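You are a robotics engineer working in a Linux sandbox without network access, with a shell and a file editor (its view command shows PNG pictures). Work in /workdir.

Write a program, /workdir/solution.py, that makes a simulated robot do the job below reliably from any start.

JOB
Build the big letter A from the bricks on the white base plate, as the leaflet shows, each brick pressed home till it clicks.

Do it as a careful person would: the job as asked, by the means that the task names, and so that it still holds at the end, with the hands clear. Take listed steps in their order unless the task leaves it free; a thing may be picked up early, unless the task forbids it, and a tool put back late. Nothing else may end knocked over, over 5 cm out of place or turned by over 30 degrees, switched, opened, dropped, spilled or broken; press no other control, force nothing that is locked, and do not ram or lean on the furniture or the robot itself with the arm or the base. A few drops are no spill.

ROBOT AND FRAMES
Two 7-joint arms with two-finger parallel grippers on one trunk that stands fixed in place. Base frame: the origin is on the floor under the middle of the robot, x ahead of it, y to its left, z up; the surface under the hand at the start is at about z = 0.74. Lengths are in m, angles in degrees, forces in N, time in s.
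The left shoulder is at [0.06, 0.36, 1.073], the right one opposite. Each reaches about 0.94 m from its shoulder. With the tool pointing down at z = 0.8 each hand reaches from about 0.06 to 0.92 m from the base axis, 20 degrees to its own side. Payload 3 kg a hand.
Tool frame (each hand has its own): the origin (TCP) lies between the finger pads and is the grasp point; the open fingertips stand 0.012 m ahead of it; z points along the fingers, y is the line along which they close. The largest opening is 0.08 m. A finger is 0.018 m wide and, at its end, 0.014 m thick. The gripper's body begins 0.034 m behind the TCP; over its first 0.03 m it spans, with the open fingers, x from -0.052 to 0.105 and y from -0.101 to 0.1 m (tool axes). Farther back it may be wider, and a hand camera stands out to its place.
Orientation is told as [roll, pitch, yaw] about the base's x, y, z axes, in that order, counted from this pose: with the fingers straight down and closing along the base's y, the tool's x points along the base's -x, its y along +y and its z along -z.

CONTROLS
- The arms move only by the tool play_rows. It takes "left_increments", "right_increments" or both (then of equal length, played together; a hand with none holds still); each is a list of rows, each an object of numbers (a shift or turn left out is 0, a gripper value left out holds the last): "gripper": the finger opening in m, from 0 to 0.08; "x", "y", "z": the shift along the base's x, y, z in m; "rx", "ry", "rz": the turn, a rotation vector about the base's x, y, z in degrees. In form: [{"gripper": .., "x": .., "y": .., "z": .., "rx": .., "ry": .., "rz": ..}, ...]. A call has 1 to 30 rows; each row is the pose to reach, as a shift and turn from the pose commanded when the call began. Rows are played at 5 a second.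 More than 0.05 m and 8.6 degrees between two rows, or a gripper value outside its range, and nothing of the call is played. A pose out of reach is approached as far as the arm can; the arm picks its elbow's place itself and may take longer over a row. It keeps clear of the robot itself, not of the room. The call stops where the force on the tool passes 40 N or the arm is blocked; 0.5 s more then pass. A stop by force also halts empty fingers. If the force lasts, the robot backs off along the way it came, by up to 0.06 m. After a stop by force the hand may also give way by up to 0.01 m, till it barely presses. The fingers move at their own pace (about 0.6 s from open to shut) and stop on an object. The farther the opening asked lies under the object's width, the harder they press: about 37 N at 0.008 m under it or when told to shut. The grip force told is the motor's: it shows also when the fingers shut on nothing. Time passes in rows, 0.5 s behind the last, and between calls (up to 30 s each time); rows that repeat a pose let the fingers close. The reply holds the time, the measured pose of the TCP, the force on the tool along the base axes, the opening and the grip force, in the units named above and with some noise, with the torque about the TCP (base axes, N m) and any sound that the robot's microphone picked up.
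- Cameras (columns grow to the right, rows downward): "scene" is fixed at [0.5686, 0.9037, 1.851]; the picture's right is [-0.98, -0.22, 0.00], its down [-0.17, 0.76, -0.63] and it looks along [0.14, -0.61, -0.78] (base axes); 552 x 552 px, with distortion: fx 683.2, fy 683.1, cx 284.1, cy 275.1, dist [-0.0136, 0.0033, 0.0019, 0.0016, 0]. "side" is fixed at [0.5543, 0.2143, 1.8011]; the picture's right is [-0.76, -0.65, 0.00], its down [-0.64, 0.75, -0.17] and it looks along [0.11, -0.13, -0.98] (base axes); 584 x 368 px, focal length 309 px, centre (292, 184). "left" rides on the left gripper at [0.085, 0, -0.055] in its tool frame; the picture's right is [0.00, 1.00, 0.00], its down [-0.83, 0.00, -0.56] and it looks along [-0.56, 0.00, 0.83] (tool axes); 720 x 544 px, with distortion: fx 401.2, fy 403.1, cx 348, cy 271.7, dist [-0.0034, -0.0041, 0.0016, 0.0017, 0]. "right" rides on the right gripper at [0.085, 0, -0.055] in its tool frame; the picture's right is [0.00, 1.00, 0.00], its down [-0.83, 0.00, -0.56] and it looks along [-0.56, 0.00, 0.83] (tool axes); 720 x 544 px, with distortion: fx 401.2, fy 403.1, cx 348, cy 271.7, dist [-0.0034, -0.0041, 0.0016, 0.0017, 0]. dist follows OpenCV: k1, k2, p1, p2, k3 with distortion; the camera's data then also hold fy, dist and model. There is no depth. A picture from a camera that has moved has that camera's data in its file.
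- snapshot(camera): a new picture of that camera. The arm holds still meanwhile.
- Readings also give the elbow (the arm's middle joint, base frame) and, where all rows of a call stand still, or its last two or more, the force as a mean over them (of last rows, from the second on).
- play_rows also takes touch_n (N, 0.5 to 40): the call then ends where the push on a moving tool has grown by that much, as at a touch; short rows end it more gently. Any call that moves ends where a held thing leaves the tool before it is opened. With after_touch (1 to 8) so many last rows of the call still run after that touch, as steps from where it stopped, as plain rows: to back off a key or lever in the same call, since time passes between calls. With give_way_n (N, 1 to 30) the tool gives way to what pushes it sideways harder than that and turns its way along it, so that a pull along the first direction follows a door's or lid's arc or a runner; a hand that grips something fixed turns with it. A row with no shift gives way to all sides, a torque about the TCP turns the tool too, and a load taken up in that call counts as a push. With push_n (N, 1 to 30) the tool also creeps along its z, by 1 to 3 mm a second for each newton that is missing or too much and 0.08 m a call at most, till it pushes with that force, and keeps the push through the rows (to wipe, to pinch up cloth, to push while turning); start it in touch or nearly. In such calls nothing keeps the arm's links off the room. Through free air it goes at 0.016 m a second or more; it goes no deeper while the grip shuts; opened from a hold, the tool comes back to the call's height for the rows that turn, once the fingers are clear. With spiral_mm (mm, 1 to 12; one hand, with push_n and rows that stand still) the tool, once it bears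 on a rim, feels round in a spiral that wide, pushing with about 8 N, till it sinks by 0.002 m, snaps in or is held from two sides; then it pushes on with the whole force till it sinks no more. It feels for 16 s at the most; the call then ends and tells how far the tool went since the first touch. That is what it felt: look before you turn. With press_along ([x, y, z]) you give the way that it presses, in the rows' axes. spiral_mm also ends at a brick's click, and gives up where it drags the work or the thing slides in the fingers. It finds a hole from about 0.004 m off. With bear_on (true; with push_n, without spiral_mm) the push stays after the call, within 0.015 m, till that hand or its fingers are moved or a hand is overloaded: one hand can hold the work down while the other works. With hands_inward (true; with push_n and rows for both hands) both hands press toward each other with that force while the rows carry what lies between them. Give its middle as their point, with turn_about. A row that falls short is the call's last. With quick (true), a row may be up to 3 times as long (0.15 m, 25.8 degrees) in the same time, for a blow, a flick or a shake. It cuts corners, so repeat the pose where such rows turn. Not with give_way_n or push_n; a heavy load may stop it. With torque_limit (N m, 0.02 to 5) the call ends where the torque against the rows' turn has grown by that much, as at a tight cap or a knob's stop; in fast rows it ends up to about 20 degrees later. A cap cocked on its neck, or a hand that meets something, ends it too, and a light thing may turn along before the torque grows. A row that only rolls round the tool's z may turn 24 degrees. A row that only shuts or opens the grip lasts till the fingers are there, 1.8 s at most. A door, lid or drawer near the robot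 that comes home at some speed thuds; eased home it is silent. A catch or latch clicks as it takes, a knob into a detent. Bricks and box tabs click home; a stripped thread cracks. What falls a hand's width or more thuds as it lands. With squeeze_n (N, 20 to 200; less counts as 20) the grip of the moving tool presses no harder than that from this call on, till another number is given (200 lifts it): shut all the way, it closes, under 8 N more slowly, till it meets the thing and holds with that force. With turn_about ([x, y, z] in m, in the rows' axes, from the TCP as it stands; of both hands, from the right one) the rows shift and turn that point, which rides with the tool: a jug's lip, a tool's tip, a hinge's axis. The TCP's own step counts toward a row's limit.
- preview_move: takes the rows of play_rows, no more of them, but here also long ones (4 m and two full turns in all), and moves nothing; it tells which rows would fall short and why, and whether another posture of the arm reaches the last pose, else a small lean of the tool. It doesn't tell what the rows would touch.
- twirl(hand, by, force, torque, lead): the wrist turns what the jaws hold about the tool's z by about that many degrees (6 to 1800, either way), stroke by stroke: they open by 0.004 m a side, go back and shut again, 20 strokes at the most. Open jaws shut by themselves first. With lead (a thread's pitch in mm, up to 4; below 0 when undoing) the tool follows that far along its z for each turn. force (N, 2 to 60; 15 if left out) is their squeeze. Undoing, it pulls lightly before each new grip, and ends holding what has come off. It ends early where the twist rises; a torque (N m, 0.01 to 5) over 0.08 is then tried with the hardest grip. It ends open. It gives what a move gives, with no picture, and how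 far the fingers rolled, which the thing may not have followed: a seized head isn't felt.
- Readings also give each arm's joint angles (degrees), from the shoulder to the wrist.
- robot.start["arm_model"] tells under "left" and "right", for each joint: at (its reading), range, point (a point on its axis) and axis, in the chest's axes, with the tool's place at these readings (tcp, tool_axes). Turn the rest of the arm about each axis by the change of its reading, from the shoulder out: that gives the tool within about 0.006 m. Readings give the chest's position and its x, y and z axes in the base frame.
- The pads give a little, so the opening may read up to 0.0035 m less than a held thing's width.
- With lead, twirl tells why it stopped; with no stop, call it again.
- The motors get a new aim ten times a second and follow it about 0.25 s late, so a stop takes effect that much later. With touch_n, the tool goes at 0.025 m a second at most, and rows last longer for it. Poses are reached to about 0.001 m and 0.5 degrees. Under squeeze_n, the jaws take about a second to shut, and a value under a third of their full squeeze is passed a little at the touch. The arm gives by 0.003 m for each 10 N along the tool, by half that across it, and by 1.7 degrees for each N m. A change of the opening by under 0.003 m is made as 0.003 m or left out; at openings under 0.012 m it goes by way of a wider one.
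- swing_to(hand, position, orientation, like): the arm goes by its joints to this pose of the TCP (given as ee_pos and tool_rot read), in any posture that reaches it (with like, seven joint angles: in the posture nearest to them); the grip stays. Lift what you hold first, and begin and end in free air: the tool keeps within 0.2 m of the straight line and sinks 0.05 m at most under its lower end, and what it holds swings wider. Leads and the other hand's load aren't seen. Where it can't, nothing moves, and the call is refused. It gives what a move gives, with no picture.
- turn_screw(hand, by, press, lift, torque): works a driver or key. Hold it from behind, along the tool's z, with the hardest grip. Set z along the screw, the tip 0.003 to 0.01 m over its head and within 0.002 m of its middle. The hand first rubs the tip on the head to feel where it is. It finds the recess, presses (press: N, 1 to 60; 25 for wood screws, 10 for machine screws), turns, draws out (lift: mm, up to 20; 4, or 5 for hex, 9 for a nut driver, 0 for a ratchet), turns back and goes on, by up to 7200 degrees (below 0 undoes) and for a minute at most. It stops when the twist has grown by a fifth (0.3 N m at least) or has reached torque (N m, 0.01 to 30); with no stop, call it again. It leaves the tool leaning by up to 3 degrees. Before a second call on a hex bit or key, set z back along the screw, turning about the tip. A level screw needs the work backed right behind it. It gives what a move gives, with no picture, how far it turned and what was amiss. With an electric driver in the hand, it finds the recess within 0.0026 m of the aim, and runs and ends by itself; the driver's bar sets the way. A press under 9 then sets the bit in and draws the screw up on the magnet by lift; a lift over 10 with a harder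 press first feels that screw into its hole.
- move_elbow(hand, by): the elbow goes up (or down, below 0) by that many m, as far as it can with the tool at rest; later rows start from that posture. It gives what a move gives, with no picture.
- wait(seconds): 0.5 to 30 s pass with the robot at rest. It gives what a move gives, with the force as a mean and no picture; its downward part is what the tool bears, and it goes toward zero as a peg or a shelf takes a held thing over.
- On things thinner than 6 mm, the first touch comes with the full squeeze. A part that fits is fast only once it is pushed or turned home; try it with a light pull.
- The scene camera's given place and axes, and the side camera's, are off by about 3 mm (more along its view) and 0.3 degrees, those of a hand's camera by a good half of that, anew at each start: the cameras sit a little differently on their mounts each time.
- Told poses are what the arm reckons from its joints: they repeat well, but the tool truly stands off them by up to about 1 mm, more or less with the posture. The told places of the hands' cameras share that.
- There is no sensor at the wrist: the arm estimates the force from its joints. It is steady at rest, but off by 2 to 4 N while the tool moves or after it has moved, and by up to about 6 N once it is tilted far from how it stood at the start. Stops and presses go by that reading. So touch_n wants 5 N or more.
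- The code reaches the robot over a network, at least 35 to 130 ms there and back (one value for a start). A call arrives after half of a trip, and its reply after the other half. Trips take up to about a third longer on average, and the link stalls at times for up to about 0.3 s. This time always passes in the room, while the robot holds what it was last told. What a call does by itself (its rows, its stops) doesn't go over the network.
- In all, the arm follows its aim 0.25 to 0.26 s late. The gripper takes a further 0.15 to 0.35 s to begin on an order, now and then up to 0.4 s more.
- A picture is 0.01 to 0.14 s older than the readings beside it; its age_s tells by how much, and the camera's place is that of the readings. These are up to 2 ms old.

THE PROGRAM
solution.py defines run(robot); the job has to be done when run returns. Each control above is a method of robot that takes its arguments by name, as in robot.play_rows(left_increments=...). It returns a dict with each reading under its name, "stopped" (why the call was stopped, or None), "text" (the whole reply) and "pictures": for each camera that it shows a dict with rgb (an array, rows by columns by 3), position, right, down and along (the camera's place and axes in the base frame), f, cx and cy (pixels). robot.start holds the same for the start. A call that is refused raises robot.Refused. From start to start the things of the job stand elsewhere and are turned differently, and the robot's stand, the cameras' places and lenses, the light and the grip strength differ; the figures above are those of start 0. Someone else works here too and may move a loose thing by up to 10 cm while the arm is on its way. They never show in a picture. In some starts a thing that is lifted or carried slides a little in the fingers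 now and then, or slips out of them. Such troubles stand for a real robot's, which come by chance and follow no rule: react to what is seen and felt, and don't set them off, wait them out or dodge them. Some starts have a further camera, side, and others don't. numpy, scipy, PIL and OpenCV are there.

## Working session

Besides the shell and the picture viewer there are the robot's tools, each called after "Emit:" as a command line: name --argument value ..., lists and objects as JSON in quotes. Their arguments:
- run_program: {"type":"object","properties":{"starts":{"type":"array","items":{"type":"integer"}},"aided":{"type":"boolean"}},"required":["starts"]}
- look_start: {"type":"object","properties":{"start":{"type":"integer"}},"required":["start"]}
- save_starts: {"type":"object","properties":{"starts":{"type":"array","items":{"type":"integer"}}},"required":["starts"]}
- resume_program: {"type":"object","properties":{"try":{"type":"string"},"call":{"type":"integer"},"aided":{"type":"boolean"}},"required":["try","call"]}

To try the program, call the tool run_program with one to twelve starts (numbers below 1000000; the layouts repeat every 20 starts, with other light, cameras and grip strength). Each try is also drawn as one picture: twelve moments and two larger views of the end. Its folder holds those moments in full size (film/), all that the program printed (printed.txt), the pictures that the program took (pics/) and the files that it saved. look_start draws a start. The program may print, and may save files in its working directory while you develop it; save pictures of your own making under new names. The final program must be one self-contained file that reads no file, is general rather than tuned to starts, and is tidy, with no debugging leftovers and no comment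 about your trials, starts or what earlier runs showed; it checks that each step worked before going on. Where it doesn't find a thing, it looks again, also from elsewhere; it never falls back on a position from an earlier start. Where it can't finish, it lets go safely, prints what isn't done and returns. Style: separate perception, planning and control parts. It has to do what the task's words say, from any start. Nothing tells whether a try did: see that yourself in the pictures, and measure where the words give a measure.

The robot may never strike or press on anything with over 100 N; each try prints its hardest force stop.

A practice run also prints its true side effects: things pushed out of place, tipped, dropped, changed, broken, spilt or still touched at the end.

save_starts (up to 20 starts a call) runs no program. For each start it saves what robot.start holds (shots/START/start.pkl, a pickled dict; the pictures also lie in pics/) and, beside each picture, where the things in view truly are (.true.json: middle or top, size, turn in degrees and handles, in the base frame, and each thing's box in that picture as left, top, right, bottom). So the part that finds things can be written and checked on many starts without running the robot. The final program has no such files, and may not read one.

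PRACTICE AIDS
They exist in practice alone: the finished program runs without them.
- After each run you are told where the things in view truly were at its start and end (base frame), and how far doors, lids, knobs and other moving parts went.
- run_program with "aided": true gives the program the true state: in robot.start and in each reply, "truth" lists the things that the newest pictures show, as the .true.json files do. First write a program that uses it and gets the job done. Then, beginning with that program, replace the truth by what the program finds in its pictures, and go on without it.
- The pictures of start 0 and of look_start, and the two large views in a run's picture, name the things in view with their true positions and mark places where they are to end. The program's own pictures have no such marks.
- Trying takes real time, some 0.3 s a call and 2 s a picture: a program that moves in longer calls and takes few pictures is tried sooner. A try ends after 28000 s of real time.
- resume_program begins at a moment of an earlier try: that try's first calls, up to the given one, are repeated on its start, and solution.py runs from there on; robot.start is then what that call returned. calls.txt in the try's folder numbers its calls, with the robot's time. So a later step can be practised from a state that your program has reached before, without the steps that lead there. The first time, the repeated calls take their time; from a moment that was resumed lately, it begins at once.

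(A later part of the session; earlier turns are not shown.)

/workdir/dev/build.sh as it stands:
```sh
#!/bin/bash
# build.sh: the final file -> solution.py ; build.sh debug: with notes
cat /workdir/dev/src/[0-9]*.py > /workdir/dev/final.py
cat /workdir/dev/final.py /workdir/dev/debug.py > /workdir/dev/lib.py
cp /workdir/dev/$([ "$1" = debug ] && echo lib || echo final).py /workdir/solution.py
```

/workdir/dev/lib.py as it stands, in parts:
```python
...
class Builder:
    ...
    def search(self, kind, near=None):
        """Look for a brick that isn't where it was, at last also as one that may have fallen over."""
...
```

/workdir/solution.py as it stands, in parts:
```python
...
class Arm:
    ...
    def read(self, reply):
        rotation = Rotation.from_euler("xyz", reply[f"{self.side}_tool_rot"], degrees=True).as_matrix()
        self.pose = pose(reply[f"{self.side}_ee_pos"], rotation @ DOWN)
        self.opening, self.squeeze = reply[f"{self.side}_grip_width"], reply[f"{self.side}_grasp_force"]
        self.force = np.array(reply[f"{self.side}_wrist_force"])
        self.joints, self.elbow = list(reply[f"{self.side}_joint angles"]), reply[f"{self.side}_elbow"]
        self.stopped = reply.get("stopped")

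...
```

```bash
cd /workdir; bash dev/build.sh debug; cat dev/debug.py; python -c "import ast;ast.parse(open('solution.py').read())"
```

```text
# ---- practice only: notes by wrapping
import os, sys, pickle
LOOKS, CALLS, LAST = [], [0], {}
ON_ROBOT = os.path.exists("solution.py") and not os.path.exists("dev")


def jot(*things, name="notes"):
    print(*things, file=open(name + ".txt", "a")) if ON_ROBOT else print(*things)


def note(*text):
    jot(f"[{CALLS[0]}]", *text)


def describe(plan):
    leave = plan.goal @ plan.grasp.hold
    lean = lambda T: np.degrees(np.arccos(min(-T[2, 2], 1)))
    return (f"{plan.brick.name}: {plan.arm.side} {'BUILD' if plan.final else 'LAY'} cost {plan.cost:.1f} open {plan.opening:.3f} hold {np.round(plan.grasp.hold[:3, 3] * 1000)} "
            f"from {np.round(plan.pick[:3, 3], 3)} tilt {lean(plan.pick):.0f} to {np.round(leave[:3, 3], 3)} tilt {lean(leave):.0f}" + ("" if plan.final else f" up {np.round(plan.goal[2, :3], 1)}"))


def spy(owner, name, before=None, after=None):
    inner = owner[name] if isinstance(owner, dict) else getattr(owner, name)

    def outer(*a, **k):
        memo = before and before(*a, **k)
        result = inner(*a, **k)
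        after and after(result, memo, *a, **k)
        return result
    owner.__setitem__(name, outer) if isinstance(owner, dict) else setattr(owner, name, outer)


def callers():
    f, names = sys._getframe(1), []
    while f:
        names.append(f.f_code.co_name)
        f = f.f_back
    return [n for n in names if n not in ("outer", "<lambda>", "<genexpr>")]


def remember(result, memo, arm):
    scene = BUILDER.scene
    LOOKS.append(dict(side=arm.side, by=callers()[1], mount=arm.mount, white=arm.white, opening=arm.opening, call=CALLS[0],
                      held=arm.held and (KINDS.index(arm.held.kind), arm.held.pose), plate=scene.plate, built=len(scene.built), trays=scene.trays, leaflet=scene.leaflet,
                      loose=[(KINDS.index(b.kind), b.pose) for b in scene.loose], tumbled=[KINDS.index(k) for k in scene.tumbled]))
    pickle.dump(LOOKS, open("looks.pkl", "wb"))
    if callers()[1] == "views":
        note(f"    view {arm.side} {np.round(arm.pose[:3, 3], 2)} for {callers()[2:5]} missing {[k.colour + k.shape.name for k in scene.missing()]}")


def after_call(reply, memo, arm, control, **k):
    if reply.get("heard"): note(f"    heard {reply['heard']} in {callers()[1:4]}")
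    if control == "preview_move" and "short" in reply["text"]: note("    " + reply["text"][:170].replace("\n", " "))
    if reply.get("stopped") and ("touch_n" not in k or "limit" in reply["stopped"]): note("    STOP", callers()[1:4], reply["stopped"][:100])
    if control == "swing_to": note("    swung from", arm.joints)


def after_play(result, memo, arm, poses, *a, **k):
    by = callers()[1]
    if by == "press":
        jot("    %-8s" % callers()[2][:8], np.round((arm.pose - LAST["touch"])[:3, 3] * 1000, 1), arm.force, "stop" * bool(arm.stopped))
    if by == "move" and distance(arm.pose, arm.aim) > 0.003:
        note(f"    short {distance(arm.pose, arm.aim) * 1000:.1f} {angle_between(arm.pose, arm.aim):.1f} {arm.side} {arm.joints} {callers()[2:5]}")


def after_held(result, old, b, arm, view):
    slid = np.linalg.norm(old.hull - arm.held.hull, axis=1).max()
    if slid > 0.0015:
        note(f"    SLID {slid * 1000:.1f} {np.round(1000 * (arm.held.middle - old.middle), 1)} {np.round(rotvec(arm.held.pose[:3, :3] @ old.pose[:3, :3].T), 1)}")


def plate_note(tag):
    return lambda fit, old, sc, *a: note(f"    {tag} {fit and round(fit.share(), 2)} {fit and fit.hit.sum()} {fit and old is not None and np.round((fit.pose - old)[:3, 3] * 1000, 1)}")


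def install():
    spy(Arm, "look", after=remember)
    spy(Arm, "call", after=after_call)
    spy(Arm, "play", after=after_play)
    spy(Arm, "press", before=lambda arm, touch, *a: LAST.update(touch=touch))
    spy(Builder, "pick", before=lambda b, plan: note(describe(plan)))
    spy(Builder, "measure_held", before=lambda b, arm, view: arm.held, after=after_held)
    spy(Builder, "set_on", after=lambda h, m, b, arm, slot, probe: note(f"    set_on {probe} height {h * 1000:.1f} squeeze {arm.squeeze}"))
    spy(Builder, "press_on_top", after=lambda h, *a: note(f"    top height {h * 1000:.1f}"))
    spy(Builder, "is_caught", after=lambda r, *a: note("    CAUGHT" if r else "    MISSED/FREE"))
    spy(Builder, "close_in", after=lambda r, m, b, plan, first: r or note("    NOT THERE", first, describe(plan)))
    spy(Builder, "search", before=lambda b, kind, *a: note("    search", kind.colour, kind.shape.name, callers()[:2]),
        after=lambda r, m, b, kind, *a: note("    found", [(np.round(x.middle, 3), np.round(x.pose[2, :3], 2)) for x in b.scene.loose if x.kind == kind]))
    spy(Scene, "find_build", before=lambda sc, v: sc.plate, after=plate_note("find_build"))
    spy(Scene, "follow_build", before=lambda sc, v: sc.plate, after=plate_note("follow"))
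    spy(Scene, "shows_newest", after=lambda r, *a: r or note("    NEWEST NOT SHOWN"))
    spy(globals(), "find_leaflet", after=lambda r, *a: note("    leaflet", r is not None and np.round((r @ inverse(LEAFLET_STAND))[:2, 3], 3)))
    Setback.__init__ = lambda self, text: (Exception.__init__(self, text), note("SETBACK", text))[0]


class Counted:
    def __init__(self, robot):
        self.robot = robot

    def __getattr__(self, name):
        if name in ("play_rows", "snapshot", "preview_move", "swing_to", "wait", "move_elbow"):
            CALLS[0] += 1
        return getattr(self.robot, name)


if ON_ROBOT:
    install()


def run(robot):
    global BUILDER
    BUILDER = Builder(Counted(robot))
    BUILDER.build()
```

Emit:
run_program --starts '[115,116,135,136]'

```text
start 115: the program ran to its end; ended at 668 s after 618 calls; force stops 0; side effects: none; picture: runs/039_start115/film.png
truly, at the start (base frame, m): white base plate middle [0.569, -0.073, 0.745], turned 177.0 degrees; blue two-by-three brick middle [0.58, -0.332, 0.757], turned -70.0 degrees; blue two-by-three brick middle [0.485, -0.23, 0.757], turned -91.0 degrees; orange two-by-three brick middle [0.524, -0.407, 0.757], turned -175.0 degrees; orange two-by-three brick middle [0.44, 0.369, 0.757], turned -96.0 degrees; red two-by-three brick middle [0.474, -0.312, 0.757], turned -99.0 degrees; red two-by-three brick middle [0.568, -0.242, 0.757], turned -91.0 degrees; green two-by-three brick middle [0.518, 0.202, 0.757], turned -87.0 degrees; green two-by-three brick middle [0.437, 0.287, 0.757], turned -87.0 degrees; yellow two-by-ten brick middle [0.606, 0.312, 0.757], turned -93.0 degrees; blue two-by-three brick middle [0.521, 0.283, 0.757], turned -92.0 degrees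; blue two-by-three brick middle [0.524, 0.365, 0.757], turned -90.0 degrees; orange two-by-three brick middle [0.63, -0.415, 0.757], turned -104.0 degrees; orange two-by-three brick middle [0.463, -0.393, 0.757], turned -97.0 degrees; pink two-by-six brick middle [0.647, -0.286, 0.757], turned -101.0 degrees; pink two-by-two sloped brick middle [0.434, 0.205, 0.757], turned -87.0 degrees
truly, at the end (base frame, m): white base plate middle [0.566, -0.071, 0.745], turned 177.0 degrees; blue two-by-three brick middle [0.494, -0.066, 0.758], turned -3.0 degrees; blue two-by-three brick middle [0.638, -0.075, 0.758], turned 177.0 degrees; orange two-by-three brick middle [0.638, -0.075, 0.777], turned 177.0 degrees; orange two-by-three brick middle [0.526, -0.068, 0.873], turned 177.0 degrees; red two-by-three brick middle [0.51, -0.067, 0.796], turned 177.0 degrees; red two-by-three brick middle [0.622, -0.074, 0.797], turned 177.0 degrees; green two-by-three brick middle [0.511, -0.067, 0.816], turned -3.0 degrees; green two-by-three brick middle [0.622, -0.074, 0.816], turned -3.0 degrees; yellow two-by-ten brick middle [0.566, -0.071, 0.835], turned -3.0 degrees; blue two-by-three brick middle [0.606, -0.073, 0.854], turned 177.0 degrees; blue two-by-three brick middle [0.526, -0.068, 0.854], turned -3.0 degrees; orange two-by-three brick middle [0.494, -0.066, 0.777], turned 177.0 degrees; orange two-by-three brick middle [0.606, -0.073, 0.873], turned 177.0 degrees; pink two-by-six brick middle [0.566, -0.071, 0.893], turned 177.0 degrees; pink two-by-two sloped brick middle [0.582, -0.071, 0.912], turned -3.0 degrees
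The letter A is built.

start 116: the program ran to its end; ended at 498 s after 426 calls; force stops 0; side effects: none; picture: runs/039_start116/film.png
truly, at the start (base frame, m): white base plate middle [0.707, -0.098, 0.745], turned 145.0 degrees; blue two-by-three brick middle [0.609, -0.366, 0.757], turned 95.0 degrees; blue two-by-three brick middle [0.537, -0.305, 0.757], turned -77.0 degrees; orange two-by-three brick middle [0.65, -0.441, 0.757], turned 48.0 degrees; orange two-by-three brick middle [0.6, 0.324, 0.757], turned -115.0 degrees; red two-by-three brick middle [0.546, -0.386, 0.757], turned -84.0 degrees; red two-by-three brick middle [0.62, -0.295, 0.757], turned -77.0 degrees; green two-by-three brick middle [0.62, 0.141, 0.757], turned -105.0 degrees; green two-by-three brick middle [0.57, 0.248, 0.757], turned -106.0 degrees; yellow two-by-ten brick middle [0.739, 0.218, 0.757], turned -111.0 degrees; blue two-by-three brick middle [0.649, 0.218, 0.757], turned -111.0 degrees; blue two-by-three brick middle [0.678, 0.294, 0.757], turned -108.0 degrees; orange two-by-three brick middle [0.722, -0.449, 0.757], turned -90.0 degrees; orange two-by-three brick middle [0.555, -0.468, 0.757], turned -83.0 degrees; pink two-by-six brick middle [0.707, -0.32, 0.757], turned -87.0 degrees; pink two-by-two sloped brick middle [0.541, 0.171, 0.757], turned -106.0 degrees
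truly, at the end (base frame, m): white base plate middle [0.706, -0.103, 0.745], turned 145.0 degrees; blue two-by-three brick middle [0.647, -0.062, 0.758], turned 145.0 degrees; blue two-by-three brick middle [0.765, -0.144, 0.758], turned -35.0 degrees; orange two-by-three brick middle [0.765, -0.144, 0.777], turned -35.0 degrees; orange two-by-three brick middle [0.673, -0.08, 0.873], turned -35.0 degrees; red two-by-three brick middle [0.66, -0.071, 0.796], turned -35.0 degrees; red two-by-three brick middle [0.752, -0.135, 0.796], turned -35.0 degrees; green two-by-three brick middle [0.752, -0.135, 0.816], turned -35.0 degrees; green two-by-three brick middle [0.66, -0.071, 0.816], turned -35.0 degrees; yellow two-by-ten brick middle [0.706, -0.103, 0.835], turned -35.0 degrees; blue two-by-three brick middle [0.739, -0.126, 0.854], turned -35.0 degrees; blue two-by-three brick middle [0.673, -0.08, 0.854], turned -35.0 degrees; orange two-by-three brick middle [0.647, -0.062, 0.777], turned -35.0 degrees; orange two-by-three brick middle [0.739, -0.126, 0.873], turned -35.0 degrees; pink two-by-six brick middle [0.706, -0.103, 0.893], turned -35.0 degrees; pink two-by-two sloped brick middle [0.693, -0.094, 0.912], turned 145.0 degrees
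The letter A is built.

start 135: the program ran to its end; ended at 514 s after 446 calls; force stops 0; side effects: none; picture: runs/039_start135/film.png
truly, at the start (base frame, m): white base plate middle [0.569, -0.073, 0.745], turned 177.0 degrees; blue two-by-three brick middle [0.58, -0.332, 0.757], turned -70.0 degrees; blue two-by-three brick middle [0.485, -0.23, 0.757], turned -91.0 degrees; orange two-by-three brick middle [0.524, -0.407, 0.757], turned -175.0 degrees; orange two-by-three brick middle [0.44, 0.369, 0.757], turned -96.0 degrees; red two-by-three brick middle [0.474, -0.312, 0.757], turned -99.0 degrees; red two-by-three brick middle [0.568, -0.242, 0.757], turned -91.0 degrees; green two-by-three brick middle [0.518, 0.202, 0.757], turned -87.0 degrees; green two-by-three brick middle [0.437, 0.287, 0.757], turned -87.0 degrees; yellow two-by-ten brick middle [0.606, 0.312, 0.757], turned -93.0 degrees; blue two-by-three brick middle [0.521, 0.283, 0.757], turned -92.0 degrees; blue two-by-three brick middle [0.524, 0.365, 0.757], turned -90.0 degrees; orange two-by-three brick middle [0.63, -0.415, 0.757], turned -104.0 degrees; orange two-by-three brick middle [0.463, -0.393, 0.757], turned -97.0 degrees; pink two-by-six brick middle [0.647, -0.286, 0.757], turned -101.0 degrees; pink two-by-two sloped brick middle [0.434, 0.205, 0.757], turned -87.0 degrees
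truly, at the end (base frame, m): white base plate middle [0.572, -0.075, 0.745], turned 175.0 degrees; blue two-by-three brick middle [0.5, -0.069, 0.758], turned -5.0 degrees; blue two-by-three brick middle [0.644, -0.081, 0.758], turned 175.0 degrees; orange two-by-three brick middle [0.5, -0.069, 0.777], turned 175.0 degrees; orange two-by-three brick middle [0.532, -0.072, 0.873], turned -5.0 degrees; red two-by-three brick middle [0.516, -0.071, 0.797], turned 175.0 degrees; red two-by-three brick middle [0.627, -0.08, 0.796], turned 175.0 degrees; green two-by-three brick middle [0.516, -0.071, 0.816], turned -5.0 degrees; green two-by-three brick middle [0.627, -0.08, 0.816], turned -5.0 degrees; yellow two-by-ten brick middle [0.572, -0.075, 0.835], turned -5.0 degrees; blue two-by-three brick middle [0.612, -0.079, 0.854], turned -5.0 degrees; blue two-by-three brick middle [0.532, -0.072, 0.854], turned -5.0 degrees; orange two-by-three brick middle [0.643, -0.081, 0.777], turned 175.0 degrees; orange two-by-three brick middle [0.612, -0.079, 0.873], turned 175.0 degrees; pink two-by-six brick middle [0.572, -0.075, 0.893], turned 175.0 degrees; pink two-by-two sloped brick middle [0.588, -0.077, 0.912], turned -5.0 degrees
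The letter A is built.

start 136: the program ran to its end; ended at 602 s after 494 calls; force stops 0; side effects: none; picture: runs/039_start136/film.png
truly, at the start (base frame, m): white base plate middle [0.707, -0.098, 0.745], turned 145.0 degrees; blue two-by-three brick middle [0.609, -0.366, 0.757], turned 95.0 degrees; blue two-by-three brick middle [0.537, -0.305, 0.757], turned -77.0 degrees; orange two-by-three brick middle [0.65, -0.441, 0.757], turned 48.0 degrees; orange two-by-three brick middle [0.6, 0.324, 0.757], turned -115.0 degrees; red two-by-three brick middle [0.546, -0.386, 0.757], turned -84.0 degrees; red two-by-three brick middle [0.62, -0.295, 0.757], turned -77.0 degrees; green two-by-three brick middle [0.62, 0.141, 0.757], turned -105.0 degrees; green two-by-three brick middle [0.57, 0.248, 0.757], turned -106.0 degrees; yellow two-by-ten brick middle [0.739, 0.218, 0.757], turned -111.0 degrees; blue two-by-three brick middle [0.649, 0.218, 0.757], turned -111.0 degrees; blue two-by-three brick middle [0.678, 0.294, 0.757], turned -108.0 degrees; orange two-by-three brick middle [0.722, -0.449, 0.757], turned -90.0 degrees; orange two-by-three brick middle [0.555, -0.468, 0.757], turned -83.0 degrees; pink two-by-six brick middle [0.707, -0.32, 0.757], turned -87.0 degrees; pink two-by-two sloped brick middle [0.541, 0.171, 0.757], turned -106.0 degrees
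truly, at the end (base frame, m): white base plate middle [0.713, -0.102, 0.745], turned 145.0 degrees; blue two-by-three brick middle [0.772, -0.142, 0.758], turned 145.0 degrees; blue two-by-three brick middle [0.654, -0.061, 0.758], turned -35.0 degrees; orange two-by-three brick middle [0.654, -0.061, 0.777], turned 145.0 degrees; orange two-by-three brick middle [0.68, -0.078, 0.873], turned -35.0 degrees; red two-by-three brick middle [0.667, -0.07, 0.796], turned -35.0 degrees; red two-by-three brick middle [0.759, -0.133, 0.796], turned -35.0 degrees; green two-by-three brick middle [0.759, -0.133, 0.816], turned -35.0 degrees; green two-by-three brick middle [0.667, -0.07, 0.816], turned -35.0 degrees; yellow two-by-ten brick middle [0.713, -0.101, 0.835], turned -35.0 degrees; blue two-by-three brick middle [0.746, -0.124, 0.854], turned -35.0 degrees; blue two-by-three brick middle [0.68, -0.079, 0.854], turned -35.0 degrees; orange two-by-three brick middle [0.772, -0.142, 0.777], turned -35.0 degrees; orange two-by-three brick middle [0.746, -0.124, 0.873], turned -35.0 degrees; pink two-by-six brick middle [0.713, -0.101, 0.893], turned -35.0 degrees; pink two-by-two sloped brick middle [0.7, -0.092, 0.912], turned 145.0 degrees
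The letter A is built.
```

```bash
cd /workdir; for s in 115 135 116 136; do echo == $s; grep -c MISSED runs/039_start$s/notes.txt; done; grep -v "follow\|view \|find_build" runs/039_start115/notes.txt | cut -c1-170 | head -170
```

```text
== 115
17
== 135
1
== 116
0
== 136
4
[3]     leaflet False
[6]     leaflet False
[10]     leaflet False
[13]     leaflet [ 0.77  -0.051]
[21] blue 2x3 brick: right BUILD cost 0.2 open 0.056 hold [ 0.  0. 18.] from [ 0.485 -0.23   0.762] tilt 0 to [ 0.641 -0.077  0.765] tilt 0
[29]     SLID 2.2 [0.2 0.  2.1] [0.  0.1 0. ]
    set_on   [0.4 0.3 1.8] [-1.3 -1.8 20.2] 
    set_on   [0.2 0.3 1.8] [-0.6 -0.4  1.3] 
[32]     set_on (0, 0) height 5.1 squeeze 31.5
[36]     MISSED/FREE
    set_on   [0.4 0.5 1.5] [-2.   0.1 19.2] 
    set_on   [0.  0.4 1.5] [-1.2 -1.   1.3] 
[43]     set_on (0, 0) height 4.8 squeeze 32.4
[47]     MISSED/FREE
    set_on   [ 0.2 -0.  -1.8] [ 0.7 -0.4 15. ] 
[54]     heard click in ['play', 'press', 'set_on']
    set_on   [ 0.4 -0.  -2.3] [-3.6 -2.7 24.5] 
    set_on   [ 0.2 -0.1 -2.4] [-2.1 -1.2  4.4] 
[55]     set_on (-0.4, 0) height 0.9 squeeze 32.0
[66] blue 2x3 brick: right BUILD cost 0.2 open 0.048 hold [ 0.  0. 18.] from [ 0.581 -0.331  0.762] tilt 0 to [ 0.496 -0.068  0.764] tilt 0
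[72]     SLID 1.8 [-0.7 -0.  -1.4] [0.2 0.5 0.2]
    set_on   [-0.1 -0.  -1.5] [-1.   0.5 15.8] 
[77]     heard click in ['play', 'press', 'set_on']
    set_on   [ 0.1 -0.1 -2.4] [-1.  -0.5 23.3] 
    set_on   [-0.  -0.1 -2.4] [-0.1 -0.3  1.2] 
[78]     set_on (0, 0) height 0.9 squeeze 31.7
[89] orange 2x3 brick: right BUILD cost 0.2 open 0.048 hold [ 0.  0. 18.] from [ 0.523 -0.406  0.762] tilt 0 to [ 0.641 -0.074  0.784] tilt 0
[95]     SLID 1.9 [-1.5 -0.  -1.1] [-0.   0.1  0. ]
    set_on   [0.6 0.5 1.7] [-2.1 -1.7 20.8] 
    set_on   [0.6 0.5 1.7] [0.5 0.1 1.5] 
[100]     set_on (0, 0) height 5.0 squeeze 31.8
[104]     MISSED/FREE
    set_on   [0.6 0.6 1.2] [-1.  -0.9 18.4] 
    set_on   [0.6 0.6 1.3] [-0.5 -0.5  0.2] 
[111]     set_on (0, 0) height 4.6 squeeze 31.9
[115]     MISSED/FREE
    set_on   [0.2 0.5 1.4] [-4.1 -0.3 21.3] 
    set_on   [0.3 0.6 1.4] [ 0.  -0.2  0.7] 
[122]     set_on (-0.4, 0) height 4.7 squeeze 32.6
[126]     MISSED/FREE
    set_on   [0.8 0.4 1.9] [-3.9 -2.5 20.5] 
    set_on   [0.8 0.5 1.8] [-0.3 -1.5  0.4] 
[133]     set_on (0.4, 0) height 5.1 squeeze 32.0
[137]     MISSED/FREE
[143]     heard click in ['play', 'press', 'set_on']
    set_on   [ 0.1 -0.2 -2.4] [ 2.  -0.3 14.7] 
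    set_on   [-0.2 -0.3 -2.4] [-1.5 -0.7  6.1] 
[144]     set_on (0, -0.4) height 0.9 squeeze 32.1
[155] orange 2x3 brick: right BUILD cost 0.2 open 0.056 hold [ 0.  0. 18.] from [ 0.63  -0.415  0.762] tilt 0 to [ 0.495 -0.068  0.783] tilt 0
[161]     SLID 1.7 [-1.  -0.  -1.4] [ 0.  0. -0.]
    set_on   [0.5 0.5 1.9] [-3.2 -3.8 21.4] 
    set_on   [0.6 0.5 2. ] [-0.4 -1.1 -0.1] 
[166]     set_on (0, 0) height 5.3 squeeze 32.3
[170]     MISSED/FREE
    set_on   [0.6 0.4 1.8] [-2.3 -3.7 21.6] 
    set_on   [0.6 0.4 1.8] [ 0.3 -0.7  0.6] 
[177]     set_on (0, 0) height 5.1 squeeze 32.0
[181]     MISSED/FREE
    set_on   [ 0.6 -0.2 -0. ] [ 1.  -2.1 16.7] 
    set_on   [ 0.5  0.  -2.1] [ 0.  -2.9 21.8] 
[189]     heard click in ['play', 'press', 'set_on']
    set_on   [ 0.6  0.1 -2.5] [-0.8 -3.4 24.6] 
    set_on   [ 0.6  0.  -2.6] [ 0.2 -0.9  1.4] 
[190]     set_on (-0.4, 0) height 0.7 squeeze 32.5
[201] red 2x3 brick: right BUILD cost 0.2 open 0.056 hold [ 8.  0. 18.] from [ 0.568 -0.233  0.763] tilt 0 to [ 0.631 -0.074  0.803] tilt 0
    set_on   [0.2 0.1 1.7] [-1.1 -3.2 14.6] 
    set_on   [0.1 0.2 1.7] [-0.9 -2.1  1.7] 
[212]     set_on (0, 0) height 5.0 squeeze 31.9
[216]     MISSED/FREE
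    set_on   [0.2 0.3 1.7] [-2.7 -2.5 15.9] 
    set_on   [0.1 0.3 1.7] [-0.4 -1.1  0.5] 
[223]     set_on (0, 0) height 5.0 squeeze 32.0
[227]     MISSED/FREE
[231]     SLID 3.2 [-0.2 -0.   2.1] [ 0.1 -2.4  0. ]
    set_on   [0.2 0.6 1.6] [-1.6 -1.9 15.4] 
    set_on   [0.2 0.5 1.7] [-0.3 -0.8  1.6] 
[234]     set_on (-0.4, 0) height 5.0 squeeze 31.7
[238]     MISSED/FREE
    set_on   [0.2 0.7 1.4] [-1.9 -2.2 14.5] 
    set_on   [0.1 0.6 1.4] [-0.9 -1.4  0.1] 
[245]     set_on (0.4, 0) height 4.7 squeeze 32.3
[249]     MISSED/FREE
    set_on   [ 0.6 -0.  -0.1] [ 0.4 -1.4 11.7] 
[256]     heard click in ['play', 'press', 'set_on']
    set_on   [ 0.2 -0.3 -2.6] [ 1.7 -1.8 13. ] 
    set_on   [ 0.  -0.5 -2.6] [ 0.2 -1.8  0.7] 
[257]     set_on (0, -0.4) height 0.7 squeeze 32.0
[268] red 2x3 brick: right BUILD cost 0.2 open 0.056 hold [-8.  0. 18.] from [ 0.473 -0.319  0.762] tilt 0 to [ 0.503 -0.068  0.803] tilt 0
[274]     SLID 1.6 [-1.  -0.  -1.3] [ 0.   0.1 -0. ]
    set_on   [0.3 0.4 2. ] [-1.9 -2.7 17.5] 
    set_on   [0.3 0.3 2. ] [-0.7 -0.9  1.2] 
[279]     set_on (0, 0) height 5.3 squeeze 32.3
[283]     MISSED/FREE
    set_on   [0.6 0.4 2. ] [-1.8 -1.1 18.4] 
    set_on   [0.5 0.4 2. ] [-0.5 -0.5  1.5] 
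[290]     set_on (0, 0) height 5.3 squeeze 32.2
[294]     MISSED/FREE
    set_on   [ 0.1  0.3 -0.6] [ 1.3 -0.6 11. ] 
[301]     heard click in ['play', 'press', 'set_on']
    set_on   [ 0.3  0.4 -2.3] [ 0.7 -1.6 17.6] 
    set_on   [ 0.1  0.3 -2.4] [ 0.6 -0.1  2.3] 
[302]     set_on (-0.4, 0) height 0.9 squeeze 31.9
[314] green 2x3 brick: left BUILD cost 0.2 open 0.056 hold [ 0.  0. 18.] from [0.437 0.286 0.763] tilt 0 to [ 0.622 -0.073  0.822] tilt 0
[320]     SLID 2.1 [-0.1  0.1  2.1] [ 0.  0. -0.]
[324]     heard click in ['play', 'press', 'set_on']
    set_on   [ 0.  -0.1 -2.5] [-3.4 -0.3 15.3] 
    set_on   [-0.3  0.1 -2.5] [-0.8 -1.7 -0.6] 
[325]     set_on (0, 0) height 0.8 squeeze 31.7
[336] green 2x3 brick: left BUILD cost 0.2 open 0.056 hold [ 0.  0. 18.] from [0.518 0.201 0.763] tilt 0 to [ 0.51  -0.069  0.823] tilt 1
    set_on   [-0.2  0.1 -0.1] [-1.6  0.5 17.4] 
[347]     heard click in ['play', 'press', 'set_on']
    set_on   [-0.   0.1 -3. ] [-0.5 -1.9 17.1] 
    set_on   [ 0.2  0.3 -3. ] [-0.1 -1.5 -1.4] 
[348]     set_on (0, 0) height 0.3 squeeze 32.0
[359] yellow 2x10 brick: left BUILD cost 0.9 open 0.056 hold [ 4.  0. 18.] from [0.606 0.316 0.763] tilt 0 to [ 0.563 -0.072  0.841] tilt 0
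    set_on   [ 0.6 -0.1  0.5] [-2.5  1.2 26.7] 
    set_on   [0.6 0.  0.4] [-2.   0.3  5.6] 
[370]     set_on (0, 0) height 3.7 squeeze 32.0
[376]     CAUGHT
    press_on [-0.2  0.  -0.5] [-0.6 -1.3 20.1] 
    press_on [ 0.2  0.2 -2.7] [-2.1 -0.5 24.5] 
    press_on [ 0.1  0.2 -2.7] [-3.5  1.5 35.6] 
    press_on [ 0.   0.5 -2.6] [-2.4  0.4  1.4] 
[386]     top height 1.6
    press_on [-0.4 -0.3 -2.3] [-3.1 -0.6 17.1] 
    press_on [-0.4 -0.1 -3. ] [-4.7  1.5 26.4] 
    press_on [-0.4 -0.1 -3. ] [-6.2  5.3 36.4] 
    press_on [-0.4 -0.1 -2.9] [-0.9 -0.2  1.2] 
[393]     top height 0.7
[396]     heard click in ['play', 'press', 'press_on_top']
    press_on [-0.1  0.3 -0.4] [-2.4 -0.1 19.8] 
    press_on [-0.8  0.9 -0.4] [-0.2 -0.4 -0.7] 
[398]     top height 1.4
[408] blue 2x3 brick: left BUILD cost 0.2 open 0.056 hold [ 0.  0. 18.] from [0.521 0.283 0.763] tilt 0 to [ 0.608 -0.074  0.86 ] tilt 0
    set_on   [-0.6  0.3 -0. ] [-5.2 -1.1 17.7] 
[419]     heard click in ['play', 'press', 'set_on']
    set_on   [-0.6  0.3 -2.7] [-3.9  0.9 21. ] 
    set_on   [-0.8  1.  -2.9] [-1.1 -2.1  3.3] 
[420]     set_on (0, 0) height 0.4 squeeze 31.7
[431] blue 2x3 brick: left BUILD cost 0.2 open 0.056 hold [ 0.  0. 18.] from [0.524 0.365 0.763] tilt 0 to [ 0.527 -0.069  0.86 ] tilt 0
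    set_on   [-0.   0.1 -2.4] [-0.3 -0.6 14.6] 
[442]     heard click in ['play', 'press', 'set_on']
    set_on   [-0.1  0.  -2.7] [-3.7  1.6 23.5] 
    set_on   [-0.2  0.2 -2.8] [-1.5 -0.4  2.6] 
[443]     set_on (0, 0) height 0.5 squeeze 32.2
[455] orange 2x3 brick: right BUILD cost 0.2 open 0.056 hold [ 0.  0. 18.] from [ 0.463 -0.392  0.762] tilt 0 to [ 0.607 -0.072  0.879] tilt 1
    set_on   [ 0.3 -0.3  2. ] [-2.7 -0.8 19.8] 
    set_on   [ 0.3 -0.7  2. ] [-0.9 -0.3  0.1] 
[466]     set_on (0, 0) height 5.3 squeeze 31.8
[470]     MISSED/FREE
    set_on   [0.5 0.4 1.8] [-0.3 -1.6 20.5] 
    set_on   [0.4 0.5 1.8] [-0.1 -0.8  0.4] 
[477]     set_on (0, 0) height 5.1 squeeze 32.1
[481]     MISSED/FREE
    set_on   [ 0.2 -0.3 -2. ] [-0.9 -0.9 13.1] 
[488]     heard click in ['play', 'press', 'set_on']
    set_on   [ 0.3 -0.2 -2.4] [-2.8 -2.3 23.4] 
    set_on   [ 0.1 -0.5 -2.4] [-1.7 -0.9  0.2] 
[489]     set_on (-0.4, 0) height 0.9 squeeze 32.1
[494]     swung from [21.4, -14.8, -53.9, 131.5, -14.2, 58.2, 11.1]
[502] orange 2x3 brick: left BUILD cost 0.2 open 0.056 hold [ 0.  0. 18.] from [0.44  0.368 0.763] tilt 0 to [ 0.525 -0.066  0.88 ] tilt 0
    set_on   [-0.3  0.2 -2.4] [-0.8 -0.6 13. ] 
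[513]     heard click in ['play', 'press', 'set_on']
    set_on   [-0.1 -0.1 -3.2] [-3.9  0.6 24. ] 
    set_on   [-0.1  0.4 -3.3] [-1.3 -1.   0. ] 
[514]     set_on (0, 0) height -0.0 squeeze 32.1
[527] pink 2x6 brick: right BUILD cost 0.2 open 0.056 hold [ 0.  0. 18.] from [ 0.647 -0.286  0.763] tilt 0 to [ 0.567 -0.07   0.899] tilt 0
[533]     SLID 1.5 [-1. -0. -1.] [-0.  -0.1 -0. ]
    set_on   [ 0.6 -0.1 -0.7] [-0.4 -1.2 18.6] 
[538]     heard click in ['play', 'press', 'set_on']
```

```bash
cd /workdir; cat > dev/t44.py <<'E'
import glob,re,collections
tot=collections.defaultdict(lambda:[0,0]); per=[]
for f in sorted(glob.glob('runs/0[23]*/notes.txt')):
    if f[5:8] in('034','035'): continue
    L=open(f).read().split('\n'); side=None; seq=[]
    for i,l in enumerate(L):
        m=re.search(r': (left|right) BUILD',l)
        if m and 'NOT THERE' not in l: side=m.group(1)
        m=re.search(r'set_on \((.*)\) height',l)
        if m:
            nxt=[x for x in L[i+1:i+8] if 'MISSED' in x or 'CAUGHT' in x or 'BUILD' in x or 'set_on (' in x]
            miss=bool(nxt) and 'MISSED' in nxt[0]
            tot[m.group(1)][miss]+=1; seq.append((side,m.group(1),miss))
    n=sum(s[2] for s in seq)
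    if n>=4: print(f[5:17],n,' '.join(f"{s[0][0]}{'' if s[1]=='0, 0' else '('+s[1].replace(' ','')+')'}{'x' if s[2] else '+'}" for s in seq))
    per.append(n)
print(dict(tot)); print(collections.Counter(per))
E
python dev/t44.py; grep -v "follow\|view \|find_build\|^    set_on\|^    press_on" runs/039_start136/notes.txt | grep -B3 -A3 "MISSED\|SETBACK" | cut -c1-150 | head -50
```

```text
033_start92/ 4 r+ l+ l+ r+ r+ r+ l+ l+ lx lx l(-0.4,0)x l(0.4,0)x l(0,-0.4)+ l+ r+ r+ r+ r+ l+ l+
039_start115 17 rx rx r(-0.4,0)+ r+ rx rx r(-0.4,0)x r(0.4,0)x r(0,-0.4)+ rx rx r(-0.4,0)+ rx rx r(-0.4,0)x r(0.4,0)x r(0,-0.4)+ rx rx r(-0.4,0)+ l+ l+ l+ l+ l+ rx rx r(-0.4,0)+ l+ r+ lx l+ l+
039_start136 4 r+ rx r+ r+ r+ r+ rx rx r(-0.4,0)+ r+ lx l+ l+ l+ l+ r+ l+ r+ r+ r+
{'0, 0': [357, 41], '-0.4, 0': [7, 4], '0.4, 0': [1, 3], '0, -0.4': [3, 0]}
Counter({0: 53, 1: 7, 3: 4, 2: 2, 4: 2, 17: 1})
[46]     top height 0.3
[56] blue 2x3 brick: right BUILD cost 0.2 open 0.056 hold [ 0.  0. 18.] from [ 0.537 -0.305  0.762] tilt 0 to [ 0.648 -0.057  0.764] tilt 0
[67]     set_on (0, 0) height 4.3 squeeze 39.8
[71]     MISSED/FREE
[78]     heard click in ['play', 'press', 'set_on']
[79]     set_on (0, 0) height 0.1 squeeze 39.3
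[90] orange 2x3 brick: right BUILD cost 0.2 open 0.056 hold [ 0.  0. 18.] from [ 0.723 -0.449  0.762] tilt 0 to [ 0.767 -0.14   0.783] tilt 0
--
[148]     set_on (0, 0) height 0.2 squeeze 38.9
[166] red 2x3 brick: right BUILD cost 0.2 open 0.056 hold [ 8.  0. 18.] from [ 0.598 -0.389  0.762] tilt 0 to [ 0.656 -0.064  0.802] tilt 0
[177]     set_on (0, 0) height 4.2 squeeze 39.3
[181]     MISSED/FREE
[188]     set_on (0, 0) height 4.3 squeeze 38.6
[192]     MISSED/FREE
[199]     heard click in ['play', 'press', 'set_on']
[200]     set_on (-0.4, 0) height -0.1 squeeze 39.0
[211] green 2x3 brick: right BUILD cost 1.7 open 0.056 hold [ 0.  0. 18.] from [0.62  0.141 0.762] tilt 0 to [ 0.755 -0.133  0.821] tilt 0
--
[223]     set_on (0, 0) height 0.4 squeeze 39.6
[235] green 2x3 brick: left BUILD cost 0.2 open 0.056 hold [ 0.  0. 18.] from [0.57  0.247 0.763] tilt 0 to [ 0.665 -0.067  0.822] tilt 0
[246]     set_on (0, 0) height 4.4 squeeze 39.4
[250]     MISSED/FREE
[257]     heard click in ['play', 'press', 'set_on']
[258]     set_on (0, 0) height -0.2 squeeze 39.1
[269] yellow 2x10 brick: left BUILD cost 3.5 open 0.056 hold [ 8.  0. 19.] from [0.742 0.224 0.764] tilt 10 to [ 0.704 -0.096  0.843] tilt 10
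```

```bash
cd /workdir; cat dev/src/20_view.py | sed -n 1,244p
```

```text
# ============================================================ perception: pictures and edge models

# Each brick colour's range of hues, and the least saturation at its two ends, once white is white.
COLOURS = {"pink": ((-55, -12), (0.15, 0.15)), "red": ((-12, 8), (0.18, 0.25)), "orange": ((8, 27), (0.22, 0.48)),
           "yellow": ((30, 48), (0.55, 0.52)), "green": ((105, 170), (0.12, 0.12)), "blue": ((205, 250), (0.2, 0.2))}
GAMMA = 2.0     # blur mixes amounts of light, so edges are located in the pixel values raised to this power


class View:
    """One picture of a hand's camera. mount: the camera's true pose in the tool's frame."""

    def __init__(self, picture, mount=CAMERA_MOUNT, white=np.ones(3)):
        u, _, vt = np.linalg.svd(np.array([picture[k] for k in ("right", "down", "along")], float).T)
        self.tool = pose(picture["position"], u @ vt) @ inverse(CAMERA_MOUNT)
        self.pose = self.tool @ mount
        self.eye = self.pose[:3, 3]
        self.f = np.array([picture["f"], picture.get("fy", picture["f"])], float)
        self.c = np.array([picture["cx"], picture["cy"]], float)
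        self.dist = np.array(picture.get("dist", np.zeros(5)), float)
        self.rgb = cv2.GaussianBlur(np.asarray(picture["rgb"], np.float32), (0, 0), 0.7)
        self.light = cv2.GaussianBlur(np.asarray(picture["rgb"], np.float32) ** GAMMA, (0, 0), 0.7)
        self.size = np.array(self.rgb.shape[1::-1])
        hsv = cv2.cvtColor(cv2.GaussianBlur(self.rgb, (0, 0), 0.8) / white.astype(np.float32), cv2.COLOR_RGB2HSV)
        self.hue, self.saturation = (hsv[..., 0] + 70) % 360 - 70, hsv[..., 1]
        self.masks = {colour: (self.hue >= hues[0]) & (self.hue < hues[1])
                      & (self.saturation > np.interp(self.hue, hues, least))
                      for colour, (hues, least) in COLOURS.items()}
        self.coloured = np.any(list(self.masks.values()), 0)
        self.blockers = []      # boxes that hide what lies behind them

    def project(self, points):
        p = (np.asarray(points, float) - self.eye) @ self.pose[:3, :3]
        x, y = np.moveaxis(np.clip(p[..., :2] / np.maximum(p[..., 2:], 1e-4), -2, 2), -1, 0)
        k1, k2, p1, p2, k3 = self.dist
        r2 = x * x + y * y
        radial = 1 + r2 * (k1 + r2 * (k2 + r2 * k3))
        return np.stack([x * radial + 2 * p1 * x * y + p2 * (r2 + 2 * x * x),
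                         y * radial + p1 * (r2 + 2 * y * y) + 2 * p2 * x * y], -1) * self.f + self.c

    def through(self, points, z):
        """Where the lines of sight to these points pass the height z."""
        rays = unit(points - self.eye)
        return self.eye + rays * (z - self.eye[2]) / np.minimum(rays[..., 2:], -0.2)

    def on_level(self, pixels, z):
        """The points at height z that pixels show, to within the lens's slight distortion."""
        xy = (pixels - self.c) / self.f
        return self.through(apply(self.pose, np.concatenate([xy, np.ones_like(xy[..., :1])], -1)), z)

    def pixel_size(self, point):
        return np.linalg.norm(point - self.eye) / self.f[0]

    def shows(self, points, margin=3):
        """Which points are in the picture and not behind a blocker."""
        pixels = self.project(points)
        seen = np.all((pixels >= margin) & (pixels <= self.size - 1 - margin), -1)
        for T, low, high in self.blockers:
            back = inverse(T)
            seen[seen] = ~behind_boxes(apply(back, points[seen]), apply(back, self.eye), [low], [high])
        return seen

    def silhouette(self, bodies, margin=0):
        """The mask of the pixels that convex bodies cover, each given by its corners."""
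        mask = np.zeros(self.hue.shape, np.uint8)
        for corners in bodies:
            cv2.fillConvexPoly(mask, cv2.convexHull(np.round(self.project(corners)).astype(np.int32)), 1)
        return cv2.dilate(mask, np.ones((2 * margin + 1,) * 2, np.uint8)) > 0

    def hidden(self):
        return self.silhouette([corners_of(box) for box in self.blockers])

    def without(self, boxes):
        """The same picture with further blockers."""
        other = copy.copy(self)
        other.blockers = self.blockers + list(boxes)
        return other


def sample(image, pixels):
    """The image's values at a two-dimensional array of pixels; 0 outside it."""
    return cv2.remap(image, pixels.astype(np.float32), None, cv2.INTER_LINEAR)


def behind_boxes(points, eye, lows, highs):
    """Which points have one of the axis-parallel boxes between them and the eye."""
    way = eye - points
    way = np.where(np.abs(way) < 1e-9, 1e-9, way)[..., None, :]
    a, b = (np.asarray(lows) - points[..., None, :]) / way, (np.asarray(highs) - points[..., None, :]) / way
    enter, leave = np.minimum(a, b).max(-1), np.maximum(a, b).min(-1)
    return np.any((leave > np.maximum(enter, 0)) & (enter < 1), -1)


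Edges = namedtuple("Edges", "points tangents kinds parts")


def line_points(a, b, step, kind):
    n = max(2, int(np.linalg.norm(b - a) / step))
    return a + (np.arange(n)[:, None] + 0.5) / n * (b - a), np.tile(unit(b - a), (n, 1)), kind


def hole_points(centres, radius, step, way):
    n = int(np.clip(2 * np.pi * radius / step, 8, 16))
    c, s = np.cos(np.arange(n) * 2 * np.pi / n), np.sin(np.arange(n) * 2 * np.pi / n)
    return ((centres[:, None] + radius * np.c_[c, s, 0 * c]).reshape(-1, 3),
            np.tile(way * np.c_[-s, c, 0 * c], (len(centres), 1)), HOLE)


class Assembly:
    """The edge model of shapes that are joined square to each other; the first one gives its frame."""

    def __init__(self, shape, bricks=()):
        self.parts = [(shape, np.eye(4))] + [(brick.shape, brick.pose) for brick in bricks]
        self.pivot = shape.centre

    def edges(self, view, T):
        """Points on the edges that a view shows of it at the pose T."""
        eye = apply(inverse(T), view.eye)
        found, solids = [], []
        for index, (shape, place) in enumerate(self.parts):
            local_eye = apply(inverse(place), eye)
            step = 4 * view.pixel_size(apply(T @ place, shape.centre))
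            pieces = [hole_points(shape.studs[unit(local_eye - shape.studs)[:, 2] > 0.25], HOLE_R, step, 1),
                      hole_points(shape.tubes[unit(local_eye - shape.tubes)[:, 2] < -0.25], TUBE_R, step, -1)]
            for a, b, *normals in shape.edges:
                facing = [n @ unit(local_eye - a) > 0.03 for n in normals]
                if any(facing):
                    pieces.append(line_points(a, b, step, CREASE if all(facing) else OUTLINE))
            found += [(apply(place, p), t @ place[:3, :3].T, np.full(len(p), kind), np.full(len(p), index))
                      for p, t, kind in pieces]
            solids += [apply(place, block) for block in shape.blocks]
        points, tangents, kinds, owners = (np.concatenate(column) for column in zip(*found))
        keep = view.shows(apply(T, points))
        keep[keep] = ~behind_boxes(points[keep], eye, np.min(solids, 1) + 3e-4, np.max(solids, 1) - 3e-4)
        studs = np.vstack([apply(place, shape.studs) for shape, place in self.parts])
        body = keep & (kinds != HOLE)
        keep[body] = ~behind_boxes(points[body], eye, studs - (STUD_R, STUD_R, STUD_H), studs + (STUD_R, STUD_R, 0))
        return Edges(points[keep], tangents[keep], kinds[keep], owners[keep])


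class Pads:
    """The edge model of the wide open fingers' black pads, in the tool's frame."""
    pivot = CAMERA_MOUNT[:3, 3]
    BORDERS = np.array([[(7.75, 50.1, 10.4), (7.75, 43.0, 10.4)], [(7.75, 50.1, -6.1), (7.75, 50.1, 10.4)],
                        [(-7.8, 47.9, -6.1), (7.75, 47.9, -6.1)], [(-7.8, 43.0, -6.1), (-7.8, 47.9, -6.1)]]) / 1000

    def edges(self, view, T):
        lines = np.vstack([self.BORDERS, self.BORDERS[:, ::-1] * (1, -1, 1)])
        points = np.vstack([np.linspace(a, b, 16)[2:-2] for a, b in lines])
        tangents = np.repeat(unit(lines[:, 1] - lines[:, 0]), 12, 0)
        return Edges(points, tangents, np.full(len(points), HOLE), np.zeros(len(points), int))


class Border:
    """The edge model of a rectangle (half its sides, and its height) without its corners: a tray's rim, the leaflet."""
    pivot = np.zeros(3)

    def __init__(self, size):
        corners = size * [(1, 1, 1), (-1, 1, 1), (-1, -1, 1), (1, -1, 1)]
        self.points = np.vstack([np.linspace(a, b, 40)[3:-3] for a, b in zip(corners, np.roll(corners, -1, 0))])
        self.tangents = np.repeat(unit(np.roll(corners, -1, 0) - corners), 34, 0)

    def edges(self, view, T):
        keep = view.shows(apply(T, self.points))
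        return Edges(self.points[keep], self.tangents[keep], np.full(keep.sum(), OUTLINE), np.flatnonzero(keep) // 34)


def trace(view, T, edges):
    """The model points' pixels, and the edges' directions and normals there."""
    pixels = view.project(apply(T, edges.points))
    along = unit(view.project(apply(T, edges.points + 1e-4 * edges.tangents)) - pixels + 1e-12)
    return pixels, along, np.c_[-along[:, 1], along[:, 0]]


def contrast(step, is_hole):
    return np.where(is_hole, step.sum(-1) / 3 ** 0.5, np.linalg.norm(step, axis=-1))


def best_guess(view, model, T, guesses, blur):
    """Of poses near T, the one that lays the model's edges on the most contrast."""
    edges = model.edges(view, T)
    if len(edges.points) < 12:
        return T
    edges = Edges(*(column[::1 + len(column) // 500] for column in edges))
    normals = trace(view, T, edges)[2]
    image = cv2.GaussianBlur(np.log(view.rgb + 15), (0, 0), blur / 2)
    pixels = view.project(np.array([apply(guess, edges.points) for guess in guesses]))
    steps = sample(image, pixels + blur * normals) - sample(image, pixels - blur * normals)
    return guesses[np.argmax(np.tanh(contrast(steps, edges.kinds == HOLE) / 0.35).mean(1))]


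def find_edges(view, T, edges, reach):
    """For each model point: its pixel, its normal there, how far along that the picture's edge lies,
    and how sure that edge is."""
    pixels, along, normals = trace(view, T, edges)
    steps = np.arange(-reach - 1, reach + 1.01, 0.5)
    lines = pixels[:, None] + steps[:, None] * normals[:, None]
    light = sum(sample(view.light, np.clip(lines + k * along[:, None], 0, view.size - 1)) for k in (-1, 0, 1)) / 3
    level = np.maximum(np.mean(light ** (1 / GAMMA), (1, 2)), 10)
    strength = contrast(light[:, 2:] - light[:, :-2], (edges.kinds == HOLE)[:, None])
    strength /= GAMMA * level[:, None] ** (GAMMA - 1)
    left, here, right = strength[:, :-2], strength[:, 1:-1], strength[:, 2:]
    steps = steps[2:-2]
    peaks = np.where((here >= left) & (here > right), np.sqrt(np.maximum(here, 0)), 0)
    best = np.argmax(peaks * np.exp(-0.5 * (steps / (0.8 * reach)) ** 2), 1)
    rows = np.arange(len(best))
    left, here, right = left[rows, best], here[rows, best], right[rows, best]
    offsets = steps[best] + 0.25 * np.clip((right - left) / np.maximum(2 * here - left - right, 1e-6), -1, 1)
    brightness = np.clip(level / 100, 0.15, 1)
    return pixels, normals, offsets, np.clip((peaks[rows, best] ** 2 / brightness ** 0.5 - 2.0) / 8.0, 0, 1)


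class Fit(namedtuple("Fit", "pose edges hit")):
    """A model's pose, its points in view, and which of them lie on an edge of the picture."""

    def share(self, chosen=True, unseen=0.0):
        """The share of the chosen points that hit; `unseen` if too few of them are in view."""
        hits = self.hit[np.broadcast_to(chosen, self.hit.shape)]
        return hits.mean() if len(hits) >= 16 else unseen


def refine(view, model, T, slack, reaches=(5, 4, 3, 2, 2, 2)):
    """Fit a model's edges to a picture, from the pose T on. slack: how far T may be off
    (three shifts, three turns about the base's axes). reaches: how many pixels each round searches."""
    scale = np.r_[[1e-3] * 3, [1.0] * 3]
    prior = 1 / np.r_[np.asarray(slack) / scale, 0.02 if isinstance(model, Pads) else 0.5] ** 2
    start, change = T, np.zeros(7)      # the last number is by how many pixels the holes look wider
    for i, reach in enumerate(reaches):
        if i % 3 == 0:
            edges = model.edges(view, T)
        if len(edges.points) < 12:
            return Fit(T, edges, np.zeros(len(edges.points), bool))
        pixels, normals, offsets, sure = find_edges(view, T, edges, reach)
        moves = [view.project(apply(nudged(T, d / 100, model.pivot), edges.points)) - pixels for d in np.diag(scale)]
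        J = np.c_[100 * np.sum(moves * normals, -1).T, edges.kinds == HOLE]
        offsets = offsets - J[:, 6] * change[6]
        step = np.zeros(7)
        for width in (0.5 * reach, 0.35 * reach, 0.25 * reach):
            weights = sure / (1 + ((offsets - J @ step) / width) ** 2) ** 2
            step = np.linalg.solve(J.T * weights @ J + np.diag(prior), J.T @ (weights * offsets) - prior * change)
        change += step
        T = nudged(start, change[:6] * scale, model.pivot)
    return Fit(T, edges, (np.abs(offsets - J @ step) < 0.9) & (sure > 0.2))
```

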